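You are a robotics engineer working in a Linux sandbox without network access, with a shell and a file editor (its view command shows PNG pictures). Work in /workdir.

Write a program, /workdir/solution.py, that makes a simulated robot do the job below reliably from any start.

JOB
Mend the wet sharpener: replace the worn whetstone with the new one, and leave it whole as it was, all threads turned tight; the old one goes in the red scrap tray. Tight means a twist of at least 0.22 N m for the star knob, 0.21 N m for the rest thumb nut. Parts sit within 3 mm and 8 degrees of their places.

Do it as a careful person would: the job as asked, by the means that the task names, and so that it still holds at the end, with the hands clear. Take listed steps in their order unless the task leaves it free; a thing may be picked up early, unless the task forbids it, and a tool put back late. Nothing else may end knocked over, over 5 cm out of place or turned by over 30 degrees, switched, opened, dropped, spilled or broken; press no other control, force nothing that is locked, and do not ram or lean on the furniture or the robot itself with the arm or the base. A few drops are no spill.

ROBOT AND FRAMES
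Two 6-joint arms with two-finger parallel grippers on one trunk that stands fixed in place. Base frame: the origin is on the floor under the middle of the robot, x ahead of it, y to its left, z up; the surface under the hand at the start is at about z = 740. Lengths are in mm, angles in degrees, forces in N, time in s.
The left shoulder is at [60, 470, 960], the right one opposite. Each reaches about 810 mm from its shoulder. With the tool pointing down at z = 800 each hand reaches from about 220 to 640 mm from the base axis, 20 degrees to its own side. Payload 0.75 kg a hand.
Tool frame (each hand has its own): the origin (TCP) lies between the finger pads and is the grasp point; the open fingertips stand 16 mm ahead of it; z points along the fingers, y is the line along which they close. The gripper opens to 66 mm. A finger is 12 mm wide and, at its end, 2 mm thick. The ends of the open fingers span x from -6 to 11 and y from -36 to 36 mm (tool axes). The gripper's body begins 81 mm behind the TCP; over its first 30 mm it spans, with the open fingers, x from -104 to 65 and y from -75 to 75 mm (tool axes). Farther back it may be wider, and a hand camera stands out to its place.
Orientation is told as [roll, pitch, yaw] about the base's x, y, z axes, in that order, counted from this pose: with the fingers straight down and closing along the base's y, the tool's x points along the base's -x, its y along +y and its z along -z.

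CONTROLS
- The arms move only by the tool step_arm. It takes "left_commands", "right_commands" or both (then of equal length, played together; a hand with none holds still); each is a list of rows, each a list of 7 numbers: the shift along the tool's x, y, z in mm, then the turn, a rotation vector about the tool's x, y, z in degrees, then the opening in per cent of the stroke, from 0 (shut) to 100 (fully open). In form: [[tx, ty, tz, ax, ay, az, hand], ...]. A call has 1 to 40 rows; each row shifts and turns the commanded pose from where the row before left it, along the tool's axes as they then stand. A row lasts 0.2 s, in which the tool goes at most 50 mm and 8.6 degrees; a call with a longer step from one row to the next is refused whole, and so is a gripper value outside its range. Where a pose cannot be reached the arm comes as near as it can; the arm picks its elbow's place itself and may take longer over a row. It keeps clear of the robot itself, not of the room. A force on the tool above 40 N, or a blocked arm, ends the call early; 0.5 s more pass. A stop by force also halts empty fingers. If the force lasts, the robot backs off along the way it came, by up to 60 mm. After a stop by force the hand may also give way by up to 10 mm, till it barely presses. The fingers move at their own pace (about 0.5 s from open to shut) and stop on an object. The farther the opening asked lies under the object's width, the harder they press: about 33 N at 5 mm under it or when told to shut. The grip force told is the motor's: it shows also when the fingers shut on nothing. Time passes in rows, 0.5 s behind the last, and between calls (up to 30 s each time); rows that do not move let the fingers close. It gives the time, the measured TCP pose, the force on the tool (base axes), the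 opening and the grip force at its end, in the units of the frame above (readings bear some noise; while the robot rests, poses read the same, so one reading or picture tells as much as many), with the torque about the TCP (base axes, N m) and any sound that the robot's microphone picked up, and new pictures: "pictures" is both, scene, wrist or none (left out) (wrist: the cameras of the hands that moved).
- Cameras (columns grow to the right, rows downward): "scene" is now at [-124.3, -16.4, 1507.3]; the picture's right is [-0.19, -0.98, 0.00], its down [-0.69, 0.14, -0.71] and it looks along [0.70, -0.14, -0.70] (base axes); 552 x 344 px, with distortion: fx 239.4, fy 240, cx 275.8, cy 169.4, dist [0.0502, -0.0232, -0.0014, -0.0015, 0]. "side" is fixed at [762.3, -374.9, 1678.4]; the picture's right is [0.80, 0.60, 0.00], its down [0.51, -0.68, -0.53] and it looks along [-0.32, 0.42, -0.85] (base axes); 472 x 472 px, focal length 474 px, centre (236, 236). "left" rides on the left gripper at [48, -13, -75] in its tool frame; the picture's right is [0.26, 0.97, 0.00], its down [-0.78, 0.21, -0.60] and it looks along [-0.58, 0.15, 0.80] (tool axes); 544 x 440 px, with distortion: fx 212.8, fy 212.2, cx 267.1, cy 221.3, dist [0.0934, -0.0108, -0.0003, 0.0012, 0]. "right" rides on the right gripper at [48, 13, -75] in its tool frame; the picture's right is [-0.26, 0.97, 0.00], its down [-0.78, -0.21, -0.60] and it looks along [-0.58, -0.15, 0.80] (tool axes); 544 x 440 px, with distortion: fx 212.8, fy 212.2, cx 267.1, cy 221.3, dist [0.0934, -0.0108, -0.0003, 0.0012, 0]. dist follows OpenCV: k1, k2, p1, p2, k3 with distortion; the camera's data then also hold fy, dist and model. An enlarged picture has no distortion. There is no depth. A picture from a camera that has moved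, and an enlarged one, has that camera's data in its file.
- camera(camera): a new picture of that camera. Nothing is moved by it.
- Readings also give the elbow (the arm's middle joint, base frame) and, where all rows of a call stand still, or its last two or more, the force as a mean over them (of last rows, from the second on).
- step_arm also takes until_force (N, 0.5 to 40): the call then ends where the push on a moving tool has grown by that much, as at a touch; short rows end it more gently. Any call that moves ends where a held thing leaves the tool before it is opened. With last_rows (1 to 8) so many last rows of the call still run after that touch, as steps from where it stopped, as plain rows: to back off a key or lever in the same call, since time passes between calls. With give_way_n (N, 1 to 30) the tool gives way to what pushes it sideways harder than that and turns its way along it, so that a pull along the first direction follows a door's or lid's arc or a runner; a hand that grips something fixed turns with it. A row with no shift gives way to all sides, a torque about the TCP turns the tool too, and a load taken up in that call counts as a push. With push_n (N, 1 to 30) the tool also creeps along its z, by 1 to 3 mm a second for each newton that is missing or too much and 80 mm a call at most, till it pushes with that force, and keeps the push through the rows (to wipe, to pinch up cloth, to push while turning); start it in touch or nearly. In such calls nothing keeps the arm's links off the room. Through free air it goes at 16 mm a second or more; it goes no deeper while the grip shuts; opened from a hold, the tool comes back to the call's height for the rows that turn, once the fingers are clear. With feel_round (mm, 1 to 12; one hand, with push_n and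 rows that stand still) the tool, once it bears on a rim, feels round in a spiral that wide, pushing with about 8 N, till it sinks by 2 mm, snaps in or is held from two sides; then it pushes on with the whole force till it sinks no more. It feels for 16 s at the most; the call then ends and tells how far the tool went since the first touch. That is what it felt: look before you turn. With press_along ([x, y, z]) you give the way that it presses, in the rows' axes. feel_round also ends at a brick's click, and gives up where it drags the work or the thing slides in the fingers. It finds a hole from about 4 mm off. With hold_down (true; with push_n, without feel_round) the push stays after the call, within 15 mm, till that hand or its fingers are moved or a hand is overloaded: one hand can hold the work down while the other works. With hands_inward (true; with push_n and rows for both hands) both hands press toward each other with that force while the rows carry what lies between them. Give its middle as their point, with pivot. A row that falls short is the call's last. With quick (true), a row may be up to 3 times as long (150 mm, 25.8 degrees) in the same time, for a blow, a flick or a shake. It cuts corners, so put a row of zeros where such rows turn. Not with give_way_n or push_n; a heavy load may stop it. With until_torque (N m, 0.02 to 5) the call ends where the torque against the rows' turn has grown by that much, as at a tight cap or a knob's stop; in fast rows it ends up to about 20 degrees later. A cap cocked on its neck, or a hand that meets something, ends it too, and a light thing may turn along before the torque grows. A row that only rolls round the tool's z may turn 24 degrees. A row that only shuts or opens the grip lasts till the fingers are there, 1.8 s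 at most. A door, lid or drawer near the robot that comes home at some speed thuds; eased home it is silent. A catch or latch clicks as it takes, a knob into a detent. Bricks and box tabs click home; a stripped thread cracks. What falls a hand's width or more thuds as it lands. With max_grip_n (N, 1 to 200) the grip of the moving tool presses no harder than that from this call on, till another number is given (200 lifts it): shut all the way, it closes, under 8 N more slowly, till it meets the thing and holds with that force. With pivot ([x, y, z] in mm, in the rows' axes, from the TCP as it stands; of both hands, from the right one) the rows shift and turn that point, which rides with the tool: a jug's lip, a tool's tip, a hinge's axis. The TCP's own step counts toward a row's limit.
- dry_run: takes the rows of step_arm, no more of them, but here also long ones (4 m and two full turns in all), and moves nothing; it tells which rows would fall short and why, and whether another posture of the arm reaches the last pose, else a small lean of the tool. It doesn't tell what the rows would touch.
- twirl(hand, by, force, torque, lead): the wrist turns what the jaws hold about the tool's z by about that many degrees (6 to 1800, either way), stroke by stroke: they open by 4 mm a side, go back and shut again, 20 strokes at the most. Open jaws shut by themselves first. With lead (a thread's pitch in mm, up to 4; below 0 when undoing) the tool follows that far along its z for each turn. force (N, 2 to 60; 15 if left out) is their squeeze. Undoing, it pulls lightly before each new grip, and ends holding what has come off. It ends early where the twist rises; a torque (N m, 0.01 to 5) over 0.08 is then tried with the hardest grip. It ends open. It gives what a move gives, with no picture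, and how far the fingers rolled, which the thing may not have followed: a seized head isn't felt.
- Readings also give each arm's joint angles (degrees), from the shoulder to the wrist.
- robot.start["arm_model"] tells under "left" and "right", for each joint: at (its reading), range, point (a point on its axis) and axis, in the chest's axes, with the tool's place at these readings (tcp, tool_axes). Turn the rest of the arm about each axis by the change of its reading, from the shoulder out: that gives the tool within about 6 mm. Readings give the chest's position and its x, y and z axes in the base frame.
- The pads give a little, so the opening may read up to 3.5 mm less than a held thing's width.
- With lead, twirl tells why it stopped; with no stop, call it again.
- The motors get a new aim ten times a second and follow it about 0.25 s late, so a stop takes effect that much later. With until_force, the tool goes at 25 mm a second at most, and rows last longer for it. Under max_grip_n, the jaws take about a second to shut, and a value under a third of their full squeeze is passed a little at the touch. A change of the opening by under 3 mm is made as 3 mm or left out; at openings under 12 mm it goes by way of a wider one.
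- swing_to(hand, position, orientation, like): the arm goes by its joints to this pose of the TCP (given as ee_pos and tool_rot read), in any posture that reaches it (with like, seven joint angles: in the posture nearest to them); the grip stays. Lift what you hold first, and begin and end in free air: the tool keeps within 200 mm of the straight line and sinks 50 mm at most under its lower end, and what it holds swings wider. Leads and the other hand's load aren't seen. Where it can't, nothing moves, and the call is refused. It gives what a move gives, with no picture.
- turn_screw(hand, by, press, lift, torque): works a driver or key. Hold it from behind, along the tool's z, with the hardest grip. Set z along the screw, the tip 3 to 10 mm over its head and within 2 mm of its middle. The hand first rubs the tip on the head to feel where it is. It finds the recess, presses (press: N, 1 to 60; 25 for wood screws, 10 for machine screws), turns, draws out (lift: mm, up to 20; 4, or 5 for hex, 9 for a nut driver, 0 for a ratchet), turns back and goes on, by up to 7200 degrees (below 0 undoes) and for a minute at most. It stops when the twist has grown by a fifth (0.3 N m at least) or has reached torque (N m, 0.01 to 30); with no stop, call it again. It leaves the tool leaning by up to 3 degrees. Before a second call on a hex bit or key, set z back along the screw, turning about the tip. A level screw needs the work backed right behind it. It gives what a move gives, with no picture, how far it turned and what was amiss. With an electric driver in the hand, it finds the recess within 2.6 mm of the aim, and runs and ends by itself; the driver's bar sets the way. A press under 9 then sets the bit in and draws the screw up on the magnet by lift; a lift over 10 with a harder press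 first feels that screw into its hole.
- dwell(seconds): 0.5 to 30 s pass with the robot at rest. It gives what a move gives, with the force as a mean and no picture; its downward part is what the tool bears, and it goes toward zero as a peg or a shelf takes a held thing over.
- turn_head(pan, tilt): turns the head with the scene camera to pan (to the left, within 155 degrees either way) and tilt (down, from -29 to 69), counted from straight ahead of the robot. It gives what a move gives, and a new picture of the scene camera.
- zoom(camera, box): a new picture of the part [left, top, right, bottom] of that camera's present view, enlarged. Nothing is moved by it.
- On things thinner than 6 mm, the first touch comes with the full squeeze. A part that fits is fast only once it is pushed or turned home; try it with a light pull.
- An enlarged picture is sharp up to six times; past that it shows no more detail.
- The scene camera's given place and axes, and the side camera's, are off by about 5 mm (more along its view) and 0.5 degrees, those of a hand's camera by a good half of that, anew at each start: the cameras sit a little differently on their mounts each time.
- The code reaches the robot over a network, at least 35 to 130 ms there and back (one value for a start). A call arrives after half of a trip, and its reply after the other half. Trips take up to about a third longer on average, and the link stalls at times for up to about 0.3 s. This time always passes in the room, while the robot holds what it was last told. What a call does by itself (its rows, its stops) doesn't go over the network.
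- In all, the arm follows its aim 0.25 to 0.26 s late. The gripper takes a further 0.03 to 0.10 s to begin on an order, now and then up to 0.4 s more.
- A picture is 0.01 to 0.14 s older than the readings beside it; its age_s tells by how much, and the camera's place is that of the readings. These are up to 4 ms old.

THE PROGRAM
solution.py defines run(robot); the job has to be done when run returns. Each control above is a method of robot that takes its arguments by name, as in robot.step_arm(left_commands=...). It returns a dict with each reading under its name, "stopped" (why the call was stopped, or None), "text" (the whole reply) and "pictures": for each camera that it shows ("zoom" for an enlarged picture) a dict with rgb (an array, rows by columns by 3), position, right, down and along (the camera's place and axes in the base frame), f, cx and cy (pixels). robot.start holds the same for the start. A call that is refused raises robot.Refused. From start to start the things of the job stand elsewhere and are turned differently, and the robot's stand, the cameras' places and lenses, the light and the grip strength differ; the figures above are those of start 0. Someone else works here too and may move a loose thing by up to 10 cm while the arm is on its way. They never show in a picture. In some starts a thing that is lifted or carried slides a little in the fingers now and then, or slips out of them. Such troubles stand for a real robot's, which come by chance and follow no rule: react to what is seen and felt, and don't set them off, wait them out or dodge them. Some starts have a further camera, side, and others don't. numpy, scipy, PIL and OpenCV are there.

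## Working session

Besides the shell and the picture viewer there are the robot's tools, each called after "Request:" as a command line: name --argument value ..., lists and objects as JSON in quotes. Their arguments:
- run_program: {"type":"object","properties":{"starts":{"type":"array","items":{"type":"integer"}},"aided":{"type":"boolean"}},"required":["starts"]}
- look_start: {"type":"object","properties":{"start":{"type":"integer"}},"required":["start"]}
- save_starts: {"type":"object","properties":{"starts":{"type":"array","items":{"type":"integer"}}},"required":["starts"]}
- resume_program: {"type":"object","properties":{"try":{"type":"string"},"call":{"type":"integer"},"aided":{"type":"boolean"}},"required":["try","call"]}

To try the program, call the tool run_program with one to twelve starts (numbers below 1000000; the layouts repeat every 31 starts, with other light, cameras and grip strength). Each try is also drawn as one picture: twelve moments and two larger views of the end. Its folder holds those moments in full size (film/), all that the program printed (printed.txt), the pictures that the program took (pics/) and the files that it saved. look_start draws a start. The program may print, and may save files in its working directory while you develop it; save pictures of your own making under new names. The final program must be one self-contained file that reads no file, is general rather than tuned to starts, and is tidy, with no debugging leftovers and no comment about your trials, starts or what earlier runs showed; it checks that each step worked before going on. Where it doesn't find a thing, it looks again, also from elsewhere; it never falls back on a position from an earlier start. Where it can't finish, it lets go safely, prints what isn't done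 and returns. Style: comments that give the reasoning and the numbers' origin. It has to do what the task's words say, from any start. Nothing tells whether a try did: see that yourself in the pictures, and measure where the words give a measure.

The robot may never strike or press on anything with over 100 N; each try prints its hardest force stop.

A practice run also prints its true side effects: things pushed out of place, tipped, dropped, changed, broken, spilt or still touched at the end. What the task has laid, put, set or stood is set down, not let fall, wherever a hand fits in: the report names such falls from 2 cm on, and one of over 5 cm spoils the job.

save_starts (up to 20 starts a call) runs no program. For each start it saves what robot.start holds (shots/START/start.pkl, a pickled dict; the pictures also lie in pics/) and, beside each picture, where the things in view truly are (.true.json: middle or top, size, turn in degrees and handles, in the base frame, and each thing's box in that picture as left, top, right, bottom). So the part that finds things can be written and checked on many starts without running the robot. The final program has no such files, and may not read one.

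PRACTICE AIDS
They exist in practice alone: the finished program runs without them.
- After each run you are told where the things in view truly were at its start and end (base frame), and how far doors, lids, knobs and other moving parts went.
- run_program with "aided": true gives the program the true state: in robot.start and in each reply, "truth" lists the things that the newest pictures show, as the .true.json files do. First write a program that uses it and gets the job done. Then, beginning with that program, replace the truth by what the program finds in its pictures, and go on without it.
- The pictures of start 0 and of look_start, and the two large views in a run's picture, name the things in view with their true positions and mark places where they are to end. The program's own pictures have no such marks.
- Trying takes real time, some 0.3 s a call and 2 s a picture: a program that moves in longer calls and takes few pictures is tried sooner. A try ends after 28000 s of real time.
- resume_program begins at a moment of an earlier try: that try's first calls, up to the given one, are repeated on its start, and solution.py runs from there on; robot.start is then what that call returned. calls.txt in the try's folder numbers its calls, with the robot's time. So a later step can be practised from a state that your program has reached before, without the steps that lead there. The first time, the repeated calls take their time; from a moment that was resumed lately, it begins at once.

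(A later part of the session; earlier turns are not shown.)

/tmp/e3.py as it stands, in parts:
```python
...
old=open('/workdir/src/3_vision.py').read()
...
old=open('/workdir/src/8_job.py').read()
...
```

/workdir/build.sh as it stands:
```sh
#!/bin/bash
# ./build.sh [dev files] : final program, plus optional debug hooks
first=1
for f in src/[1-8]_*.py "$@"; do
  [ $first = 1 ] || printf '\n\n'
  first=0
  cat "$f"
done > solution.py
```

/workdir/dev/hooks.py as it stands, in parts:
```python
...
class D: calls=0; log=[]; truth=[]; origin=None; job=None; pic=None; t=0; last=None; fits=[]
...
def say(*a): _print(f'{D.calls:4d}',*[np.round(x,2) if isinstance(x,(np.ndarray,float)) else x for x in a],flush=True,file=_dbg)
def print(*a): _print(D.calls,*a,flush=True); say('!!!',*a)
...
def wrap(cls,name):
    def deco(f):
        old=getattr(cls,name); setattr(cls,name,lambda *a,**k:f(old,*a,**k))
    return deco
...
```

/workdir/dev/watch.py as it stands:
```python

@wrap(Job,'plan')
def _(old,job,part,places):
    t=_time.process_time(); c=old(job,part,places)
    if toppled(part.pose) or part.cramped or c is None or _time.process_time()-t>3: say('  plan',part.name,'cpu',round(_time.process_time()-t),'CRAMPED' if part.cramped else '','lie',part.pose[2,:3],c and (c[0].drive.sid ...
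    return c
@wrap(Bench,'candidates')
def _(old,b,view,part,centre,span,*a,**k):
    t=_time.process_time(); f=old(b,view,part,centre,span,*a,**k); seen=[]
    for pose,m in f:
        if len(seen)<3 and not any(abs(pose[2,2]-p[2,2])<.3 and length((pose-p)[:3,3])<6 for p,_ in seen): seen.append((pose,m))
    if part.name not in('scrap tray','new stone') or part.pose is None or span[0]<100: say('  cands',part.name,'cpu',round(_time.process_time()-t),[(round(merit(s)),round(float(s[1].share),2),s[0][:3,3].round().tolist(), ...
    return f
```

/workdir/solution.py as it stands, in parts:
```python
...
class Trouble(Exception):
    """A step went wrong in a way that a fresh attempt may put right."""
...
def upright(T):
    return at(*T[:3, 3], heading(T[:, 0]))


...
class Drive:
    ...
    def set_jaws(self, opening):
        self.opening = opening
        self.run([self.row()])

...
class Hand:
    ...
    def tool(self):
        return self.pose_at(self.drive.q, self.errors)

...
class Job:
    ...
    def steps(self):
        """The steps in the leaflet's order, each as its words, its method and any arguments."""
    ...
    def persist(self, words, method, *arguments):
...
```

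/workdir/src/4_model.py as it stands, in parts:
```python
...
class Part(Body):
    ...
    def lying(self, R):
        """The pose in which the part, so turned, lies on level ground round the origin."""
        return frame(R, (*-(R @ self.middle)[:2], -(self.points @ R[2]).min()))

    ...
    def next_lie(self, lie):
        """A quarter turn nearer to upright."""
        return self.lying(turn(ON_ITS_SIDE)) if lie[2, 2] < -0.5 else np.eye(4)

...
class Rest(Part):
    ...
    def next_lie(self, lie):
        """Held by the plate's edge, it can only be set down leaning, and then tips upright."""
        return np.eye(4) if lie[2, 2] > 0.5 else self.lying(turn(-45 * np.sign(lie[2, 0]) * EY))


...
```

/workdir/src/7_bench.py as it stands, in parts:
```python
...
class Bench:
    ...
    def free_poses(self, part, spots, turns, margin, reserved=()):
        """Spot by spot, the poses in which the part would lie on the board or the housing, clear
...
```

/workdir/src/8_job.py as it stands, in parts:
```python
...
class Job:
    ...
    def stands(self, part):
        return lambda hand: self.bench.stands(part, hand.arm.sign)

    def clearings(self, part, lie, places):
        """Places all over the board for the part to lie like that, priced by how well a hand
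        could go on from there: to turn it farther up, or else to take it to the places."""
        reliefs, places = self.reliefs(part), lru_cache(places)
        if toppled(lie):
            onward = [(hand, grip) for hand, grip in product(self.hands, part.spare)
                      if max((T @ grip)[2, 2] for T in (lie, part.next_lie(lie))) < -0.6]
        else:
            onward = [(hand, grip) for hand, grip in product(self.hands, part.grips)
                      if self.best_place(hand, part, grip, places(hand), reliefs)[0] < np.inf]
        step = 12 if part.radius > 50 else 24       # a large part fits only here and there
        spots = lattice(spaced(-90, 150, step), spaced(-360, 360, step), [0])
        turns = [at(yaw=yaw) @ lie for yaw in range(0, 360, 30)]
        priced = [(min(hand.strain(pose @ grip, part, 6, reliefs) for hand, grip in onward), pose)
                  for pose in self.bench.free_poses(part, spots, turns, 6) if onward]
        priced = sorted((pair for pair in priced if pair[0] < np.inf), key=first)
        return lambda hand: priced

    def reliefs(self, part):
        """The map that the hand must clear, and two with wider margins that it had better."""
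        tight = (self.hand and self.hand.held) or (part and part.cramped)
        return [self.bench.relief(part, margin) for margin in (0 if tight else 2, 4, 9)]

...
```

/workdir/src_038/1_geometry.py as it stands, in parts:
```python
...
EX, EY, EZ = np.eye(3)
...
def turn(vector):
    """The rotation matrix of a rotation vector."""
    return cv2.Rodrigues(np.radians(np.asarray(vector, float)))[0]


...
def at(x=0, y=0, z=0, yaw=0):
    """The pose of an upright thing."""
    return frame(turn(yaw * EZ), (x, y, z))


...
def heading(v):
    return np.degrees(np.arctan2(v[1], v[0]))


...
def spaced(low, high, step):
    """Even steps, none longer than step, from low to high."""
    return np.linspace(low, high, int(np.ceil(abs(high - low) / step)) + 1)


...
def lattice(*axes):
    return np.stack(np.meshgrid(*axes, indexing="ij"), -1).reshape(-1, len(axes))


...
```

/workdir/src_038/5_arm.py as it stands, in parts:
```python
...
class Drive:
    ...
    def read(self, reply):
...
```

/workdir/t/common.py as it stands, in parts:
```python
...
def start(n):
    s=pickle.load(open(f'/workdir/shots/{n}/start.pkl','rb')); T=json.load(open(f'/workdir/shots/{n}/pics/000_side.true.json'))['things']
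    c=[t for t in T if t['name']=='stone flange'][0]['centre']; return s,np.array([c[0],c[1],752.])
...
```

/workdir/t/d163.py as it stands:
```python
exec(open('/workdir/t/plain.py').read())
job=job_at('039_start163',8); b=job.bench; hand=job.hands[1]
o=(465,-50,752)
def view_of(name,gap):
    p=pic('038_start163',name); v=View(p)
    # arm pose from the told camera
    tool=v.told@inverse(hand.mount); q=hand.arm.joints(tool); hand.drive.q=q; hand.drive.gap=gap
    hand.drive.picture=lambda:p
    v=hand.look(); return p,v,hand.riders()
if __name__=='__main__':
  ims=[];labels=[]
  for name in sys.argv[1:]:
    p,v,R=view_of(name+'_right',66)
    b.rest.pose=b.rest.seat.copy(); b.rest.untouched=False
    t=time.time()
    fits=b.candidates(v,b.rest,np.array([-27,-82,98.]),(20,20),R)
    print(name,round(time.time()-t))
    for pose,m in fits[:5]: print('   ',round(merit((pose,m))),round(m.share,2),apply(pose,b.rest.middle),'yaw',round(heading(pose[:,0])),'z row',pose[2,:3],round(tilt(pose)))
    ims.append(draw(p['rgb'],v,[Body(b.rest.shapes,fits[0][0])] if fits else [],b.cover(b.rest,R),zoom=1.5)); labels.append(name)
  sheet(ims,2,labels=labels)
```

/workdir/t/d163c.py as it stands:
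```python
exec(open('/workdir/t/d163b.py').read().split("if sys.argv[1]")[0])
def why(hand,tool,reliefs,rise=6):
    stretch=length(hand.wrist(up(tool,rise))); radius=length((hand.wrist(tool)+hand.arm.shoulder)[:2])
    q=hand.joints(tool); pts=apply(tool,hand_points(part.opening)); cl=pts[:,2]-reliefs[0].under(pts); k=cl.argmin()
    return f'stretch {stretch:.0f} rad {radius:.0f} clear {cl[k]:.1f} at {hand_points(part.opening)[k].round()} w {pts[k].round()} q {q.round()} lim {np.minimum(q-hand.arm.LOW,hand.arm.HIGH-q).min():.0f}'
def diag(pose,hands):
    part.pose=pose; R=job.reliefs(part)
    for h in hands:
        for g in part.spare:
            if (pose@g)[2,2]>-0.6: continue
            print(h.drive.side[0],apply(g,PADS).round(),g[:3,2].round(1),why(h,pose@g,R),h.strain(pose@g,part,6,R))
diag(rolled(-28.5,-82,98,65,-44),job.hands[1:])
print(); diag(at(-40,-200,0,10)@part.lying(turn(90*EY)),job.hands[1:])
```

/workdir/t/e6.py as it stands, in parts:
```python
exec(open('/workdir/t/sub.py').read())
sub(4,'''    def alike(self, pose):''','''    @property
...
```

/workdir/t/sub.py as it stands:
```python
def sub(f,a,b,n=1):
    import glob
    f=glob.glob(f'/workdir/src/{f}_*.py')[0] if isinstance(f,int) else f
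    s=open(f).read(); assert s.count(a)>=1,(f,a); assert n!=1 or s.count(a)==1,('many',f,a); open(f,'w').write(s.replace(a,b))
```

```bash
cd /workdir && python - <<'EOF'
exec(open('t/sub.py').read())
sub(8,'''        step = 12 if part.radius > 50 else 24       # a large part fits only here and there
''','''        step, margin = (8, 4) if part.radius > 50 else (24, 6)      # a large part fits few places
''')
sub(8,'''for pose in self.bench.free_poses(part, spots, turns, 6) if onward]''','''for pose in self.bench.free_poses(part, spots, turns, margin) if onward]''')
EOF
awk 'length>100{print FILENAME": "$0}' src/*.py
export OMP_NUM_THREADS=1; (timeout 400 python t/d163b.py a > /tmp/la.txt 2>&1 &  timeout 400 python t/d163b.py b > /tmp/lb.txt 2>&1; wait); cat /tmp/la.txt /tmp/lb.txt
```

```text
163 -44 over True cr False right grip at [  0.  -21.   15.5] z [ 0.  0. -1.] tool z [ 0.29  0.63 -0.72] place [ -50. -248.    0.] -90 0 tool z there [ 0.  0. -1.] 10
163 -38 over True cr False right grip at [  0.  -21.   15.5] z [ 0.  0. -1.] tool z [ 0.26  0.56 -0.79] place [ -50. -248.    0.] -90 0 tool z there [ 0.  0. -1.] 10
163 -20 over False cr True right grip at [  0.  -21.   15.5] z [ 0.  0. -1.] tool z [ 0.14  0.31 -0.94] place [ -48. -275.    0.] -90 0 tool z there [ 0.  0. -1.] 4
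board 90 NONE 21
board -90 NONE 19
board 130 NONE 19
board -130 NONE 21
board left 90 NONE 20
board left -90 over True cr False left grip at [10.5 39.   4. ] z [-1.  0. -0.] tool z [ 0.  0. -1.] place [-58.   358.89   7.78] 180 45 tool z there [-0.   -0.71 -0.71] 18
board left 130 over True cr False left grip at [-10.5  39.    4. ] z [ 1.  0. -0.] tool z [-0.11 -0.63 -0.77] place [-24.89 304.     7.78] 90 45 tool z there [ 0.71  0.   -0.71] 20
board left -130 NONE 20
deck 90 over True cr False left grip at [-10.5  39.    4. ] z [ 1.  0. -0.] tool z [ 0.  0. -1.] place [-24.89 304.     7.78] 90 45 tool z there [ 0.71  0.   -0.71] 26
deck -90 over True cr False left grip at [10.5 39.   4. ] z [-1.  0. -0.] tool z [ 0.  0. -1.] place [-58.   358.89   7.78] 180 45 tool z there [-0.   -0.71 -0.71] 23
deck 130 NONE 19
deck -130 NONE 19
```

```bash
cd /workdir && cat > t/d163d.py <<'EOF'
exec(open('/workdir/t/d163c.py').read().split("diag(rolled")[0])
part.pose=at(-40,-200,0,10)@part.lying(turn(90*EY)); R=job.reliefs(part)
lie=part.next_lie(part.pose)
L=job.clearings(part,lie,job.stands(part))(hand)
print(len(L),sorted({(round(p[0,3]),round(p[1,3]),round(heading(p[:,1]))) for _,p in L if p[1,3]<100}))
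spots=lattice(spaced(-90,150,8),spaced(-360,0,8),[0])
F=list(b.free_poses(part,spots,[at(yaw=y)@lie for y in range(0,360,30)],4))
print(len(F),sorted({(round(p[0,3]),round(p[1,3]),round(heading(p[:,1]))) for p in F if p[1,3]<100}))
for yaw in (0,180):
    print(yaw); diag(at(-46,-256,0,yaw)@lie,job.hands[1:])
EOF
OMP_NUM_THREADS=1 python t/d163d.py | cut -c1-1200 | grep -v "15.5\|16.\] \[ 0.  0. -1\|19.\] \[\|12.\] \["
```

```text
538 [(-58, -161, 0), (-58, -153, 0), (-58, -145, 0), (-51, -264, -90), (-51, -256, -90), (-51, -248, -90), (-50, -161, 0), (-50, -153, 0), (-50, -145, 0), (-43, -320, -90), (-43, -312, -90), (-43, -304, -90), (-43, -296, -90), (-43, -288, -90), (-43, -280, -90), (-43, -272, -90), (-43, -264, -90), (-43, -256, -90), (-43, -248, -90), (-42, -161, 0), (-42, -153, 0), (-42, -145, 0), (-34, -161, 0), (-34, -153, 0), (-34, -145, 0), (-26, -161, 0), (-26, -153, 0), (-26, -145, 0), (-18, -161, 0), (-18, -153, 0), (-18, -145, 0), (-10, -161, 0), (-10, -153, 0), (-10, -145, 0), (-2, -161, 0), (-2, -153, 0), (-2, -145, 0), (6, -161, 0), (6, -153, 0), (6, -145, 0), (86, -105, 0), (86, -97, 0), (86, 97, 180)]
148 [(-58, -167, 180), (-58, -161, 0), (-58, -159, 180), (-58, -153, 0), (-58, -151, 180), (-58, -145, 0), (-57, -328, 90), (-57, -320, 90), (-57, -312, 90), (-57, -304, 90), (-57, -296, 90), (-57, -288, 90), (-57, -280, 90), (-57, -272, 90), (-57, -264, 90), (-57, -256, 90), (-57, -248, 90), (-51, -264, -90), (-51, -256, -90), (-51, -248, -90), (-50, -167, 180), (-50, -161, 0), (-50, -159, 180), (-50, -153, 0), (-50, -151, 180), (-50, -145, 0), (-49, -328, 90), (-49, -320, 90), (-49, -312, 90), (-49, -304, 90), (-49, -296, 90), (-49, -288, 90), (-49, -280, 90), (-49, -272, 90), (-49, -264, 90), (-49, -256, 90), (-49, -248, 90), (-43, -328, -90), (-43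, -320, -90), (-43, -312, -90), (-43, -304, -90), (-43, -296, -90), (-43, -288, -90), (-43, -280, -90), (-43, -272, -90), (-43, -264, -90), (-43, -256, -90), (-43, -248, -90), (-42, -167, 180), (-42, -161, 0), (-42, -159, 180), (-42, -153, 0), (-42, -151, 180), (-42, -145, 0), (-34, -167, 180), (-34, -161, 0), (-34, -159, 180), (-34, -153, 0), (-34, -151, 180), (-34, -145, 0), (-26, -167, 180), (-26, -161, 0), (-26, -159, 180), (-26, -153, 0), (-26, -151, 180), (-26, -145, 0), (-18, -167, 180), (-18, -161, 0), (-18, -159, 180), (-18, -
0
r [-14.  -8.   4.] [ 0.9 -0.3 -0. ] stretch 313 rad 358 clear -0.4 at [-13.  26. -16.] w [ -93. -241.   16.] q [ 48.  29. 129. -86.  47.  40.] lim 33 inf
r [-10.  -9.   4.] [ 1.  0. -0.] stretch 258 rad 405 clear 5.3 at [-2. 13. 16.] w [ -63. -261.    5.] q [  39.   24.  141. -130.   34.   71.] lim 10 5.21441867079983
r [-7. -8.  4.] [ 0.9  0.3 -0. ] stretch 232 rad 469 clear -28.4 at [ 65.  38. -81.] w [-128. -355.   35.] q [ 23.  25. 146. 173.  39. 109.] lim -33 inf
r [-14.   8.   4.] [0.9 0.3 0. ] stretch 234 rad 456 clear -34.4 at [-104.  -38.  -81.] w [-122. -379.   29.] q [ 26.  24. 146. 177.  38. -72.] lim -37 inf
r [-10.   9.   4.] [ 1.  0. -0.] stretch 266 rad 395 clear -1.1 at [ 10. -23.  -8.] w [ -87. -239.   15.] q [  41.   24.  139. -125.   34. -112.] lim 15 inf
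r [-7.  8.  4.] [ 0.9 -0.3 -0. ] stretch 326 rad 352 clear -4.8 at [ 17. -26. -16.] w [ -88. -224.   12.] q [  49.   31.  127.  -84.   47. -142.] lim 33 inf
r [-14. -38.   4.] [ 0.9 -0.3 -0. ] stretch 292 rad 379 clear -3.8 at [ 17.  26. -16.] w [-100. -300.   23.] q [ 44.  28. 134. -92.  45.  44.] lim 31 inf
r [-10. -39.   4.] [ 1.  0. -0.] stretch 240 rad 429 clear -5.2 at [  5.  30. -24.] w [-103. -298.   22.] q [  33.   23.  145. -139.   34.   76.] lim 1 inf
r [ -7. -38.   4.] [ 0.9  0.3 -0. ] stretch 223 rad 494 clear -42.5 at [ 25.  36. -44.] w [-112. -335.   21.] q [ 15.  24. 148. 165.  41. 110.] lim -25 inf
r [-14. -22.   4.] [0.9 0.3 0. ] stretch 223 rad 481 clear -28.1 at [-78. -38. -81.] w [-128. -384.   36.] q [ 19.  24. 148. 168.  40. -71.] lim -28 inf
r [-10. -21.   4.] [ 1.  0. -0.] stretch 248 rad 418 clear -3.6 at [-16. -30. -24.] w [-103. -295.   22.] q [  36.   23.  143. -135.   34. -106.] lim 5 inf
r [ -7. -22.   4.] [ 0.9 -0.3 -0. ] stretch 304 rad 372 clear 0.0 at [ 22. -33. -32.] w [-103. -244.   16.] q [  46.   29.  131.  -90.   45. -138.] lim 31 13.92084843872938
r [-14.  22.   4.] [ 0.9 -0.3 -0. ] stretch 336 rad 339 clear -19.2 at [-104.    0.  -81.] w [ -95. -103.   56.] q [ 52.  31. 124. -80.  48.  36.] lim 34 inf
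r [-10.  21.   4.] [ 1.  0. -0.] stretch 277 rad 383 clear -1.1 at [-10.  23.  -8.] w [ -87. -222.   15.] q [  44.   25.  137. -120.   33.   65.] lim 19 inf
r [-7. 22.  4.] [ 0.9  0.3 -0. ] stretch 245 rad 445 clear -2.3 at [-5. 23. -8.] w [ -86. -234.   14.] q [  29.   25.  144. -179.   37.  107.] lim -39 inf
r [-14.  38.   4.] [0.9 0.3 0. ] stretch 248 rad 432 clear -34.4 at [-104.  -38.  -81.] w [-122. -349.   29.] q [  32.   25.  143. -175.   36.  -74.] lim -35 inf
r [-10.  39.   4.] [ 1.  0. -0.] stretch 287 rad 372 clear -1.1 at [-10. -23.  -8.] w [ -87. -230.   15.] q [  46.   26.  135. -116.   33. -117.] lim 19 inf
r [-7. 38.  4.] [ 0.9 -0.3 -0. ] stretch 349 rad 333 clear -1.0 at [-10. -23.  -8.] w [ -87. -223.   15.] q [  53.   33.  121.  -78.   49. -146.] lim 29 inf
180
r [-14.  -8.   4.] [ 0.9 -0.3 -0. ] stretch 526 rad 682 clear -16.2 at [-91.  75. -81.] w [  59. -366.    6.] q [ 11.  54.  71.  26.  96. 100.] lim 16 inf
r [-10.  -9.   4.] [ 1.  0. -0.] stretch 551 rad 652 clear -13.5 at [-5. 16.  8.] w [ -21. -254.    9.] q [ 19.  58.  61.  12. 104. 105.] lim 12 inf
r [-7. -8.  4.] [ 0.9  0.3 -0. ] stretch 568 rad 613 clear -17.8 at [10. 16.  8.] w [ -25. -239.    4.] q [ 26.  64.  52.  -3. 113. 106.] lim 6 inf
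r [-14.   8.   4.] [0.9 0.3 0. ] stretch 565 rad 621 clear -39.6 at [-104.  -75. -130.] w [  89. -117.   35.] q [ 25.  63.  54.  -4. 112. -75.] lim 7 inf
r [-10.   9.   4.] [ 1.  0. -0.] stretch 546 rad 659 clear -13.5 at [ -5. -16.   8.] w [ -21. -258.    9.] q [ 17.  58.  63.  11. 104. -76.] lim 12 inf
r [-7.  8.  4.] [ 0.9 -0.3 -0. ] stretch 520 rad 687 clear -17.8 at [ 10. -16.   8.] w [ -25. -273.    4.] q [ 10.  54.  73.  25.  95. -81.] lim 16 inf
r [-14. -38.   4.] [ 0.9 -0.3 -0. ] stretch 532 rad 666 clear -14.9 at [ 0. 13. 16.] w [ -27. -218.    7.] q [ 15.  56.  69.  28.  96. 103.] lim 14 inf
r [-10. -39.   4.] [ 1.  0. -0.] stretch 561 rad 639 clear -13.5 at [-5. 16.  8.] w [ -21. -224.    9.] q [ 22.  61.  56.  14. 106. 108.] lim 9 inf
r [ -7. -38.   4.] [ 0.9  0.3 -0. ] stretch 582 rad 602 clear -57.4 at [ 70.  75. -96.] w [  71. -117.   18.] q [ 29.  68.  44.  -1. 117. 109.] lim 2 inf
r [-14. -22.   4.] [0.9 0.3 0. ] stretch 578 rad 610 clear -72.2 at [-104.  -75.  -81.] w [  56. -103.    3.] q [ 27.  66.  46.  -2. 116. -73.] lim 4 inf
r [-10. -21.   4.] [ 1.  0. -0.] stretch 556 rad 645 clear -13.5 at [ -5. -16.   8.] w [ -21. -228.    9.] q [ 20.  60.  59.  13. 105. -73.] lim 10 inf
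r [ -7. -22.   4.] [ 0.9 -0.3 -0. ] stretch 526 rad 670 clear -17.8 at [ 10. -16.   8.] w [ -25. -243.    4.] q [ 13.  55.  71.  27.  95. -78.] lim 15 inf
r [-14.  22.   4.] [ 0.9 -0.3 -0. ] stretch 521 rad 699 clear -14.9 at [ 0. 13. 16.] w [ -27. -278.    7.] q [ 8. 53. 73. 24. 96. 98.] lim 17 inf
r [-10.  21.   4.] [ 1.  0. -0.] stretch 542 rad 666 clear -13.5 at [-5. 16.  8.] w [ -21. -284.    9.] q [ 16.  57.  65.   9. 103. 102.] lim 13 inf
r [-7. 22.  4.] [ 0.9  0.3 -0. ] stretch 556 rad 625 clear -17.8 at [10. 16.  8.] w [ -25. -269.    4.] q [ 23.  61.  58.  -5. 110. 103.] lim 9 inf
r [-14.  38.   4.] [0.9 0.3 0. ] stretch 554 rad 633 clear -14.9 at [  0. -13.  16.] w [ -27. -294.    7.] q [ 22.  60.  59.  -6. 109. -78.] lim 10 inf
r [-10.  39.   4.] [ 1.  0. -0.] stretch 538 rad 673 clear -13.5 at [ -5. -16.   8.] w [ -21. -288.    9.] q [ 14.  56.  66.   8. 102. -79.] lim 14 inf
r [-7. 38.  4.] [ 0.9 -0.3 -0. ] stretch 516 rad 704 clear -17.8 at [ 10. -16.   8.] w [ -25. -303.    4.] q [  7.  53.  75.  23.  95. -84.] lim 17 inf
```

```bash
cd /workdir && python - <<'EOF'
exec(open('t/sub.py').read())
sub(4,'''self.lying(turn(-45 * np.sign(lie[2, 0]) * EY))''','''self.lying(turn(-55 * np.sign(lie[2, 0]) * EY))''')
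sub(4,'''"""Held by the plate's edge, it can only be set down leaning, and then tips upright."""''','''"""Held by the plate's edge, it can only be set down leaning; from under 66 degrees its
        weight tips it upright."""''')
EOF
cat > dev/exp_rest.py <<'EOF'
UNTIL=None; VERB=0; WALL=2150
D.rng=None; D.cut=None; D.arm=0; D.rows=None
@wrap(Job,'approach')
def _(old,job,part,places):
    if D.rng.random()<D.arm: D.cut=int(D.rng.integers(3,11) if D.rng.random()<.75 else D.rng.integers(11,22)); D.what=part.name
    D.arm=0
    return old(job,part,places)
@wrap(Drive,'rows_to')
def _(old,d,aim):
    if D.rows is not None:
        D.rows-=1
        if D.rows==0: d.opening=min(66,d.gap+7)
    return old(d,aim)
@wrap(Drive,'follow')
def _(old,d,path,free=True,**k):
    if D.cut is None: return old(d,path,free,**k)
    n,D.cut=min(D.cut,len(path)),None; D.rows=n
    try: old(d,path[:n+2],False)
    finally: D.rows=None
    say('DROPPED',D.what,D.job.hand.tool[:3,3],n,len(path)); d.robot.dwell(seconds=.5); d.set_jaws(0)
    raise Trouble('forced drop')
def EXPERIMENT(robot):
    D.rng=np.random.default_rng(int(abs(np.sum(D.start['left_ee_pos'])+np.sum(D.start['right_ee_pos']))*10))
    job=Job(robot); steps=list(job.steps())
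    try:
        for s in steps[:8]: job.persist(*s)
        while True:
            for s in (steps[8],steps[15]):
                D.arm=1; job.persist(*s)
    except GiveUp as e: print('GIVEUP',e)
EOF
awk 'length>100{print FILENAME": "$0}' src/*.py; ./build.sh dev/hooks.py dev/watch.py dev/exp_rest.py && python -c "import ast;ast.parse(open('solution.py').read())"
```

```text
(no output)
```

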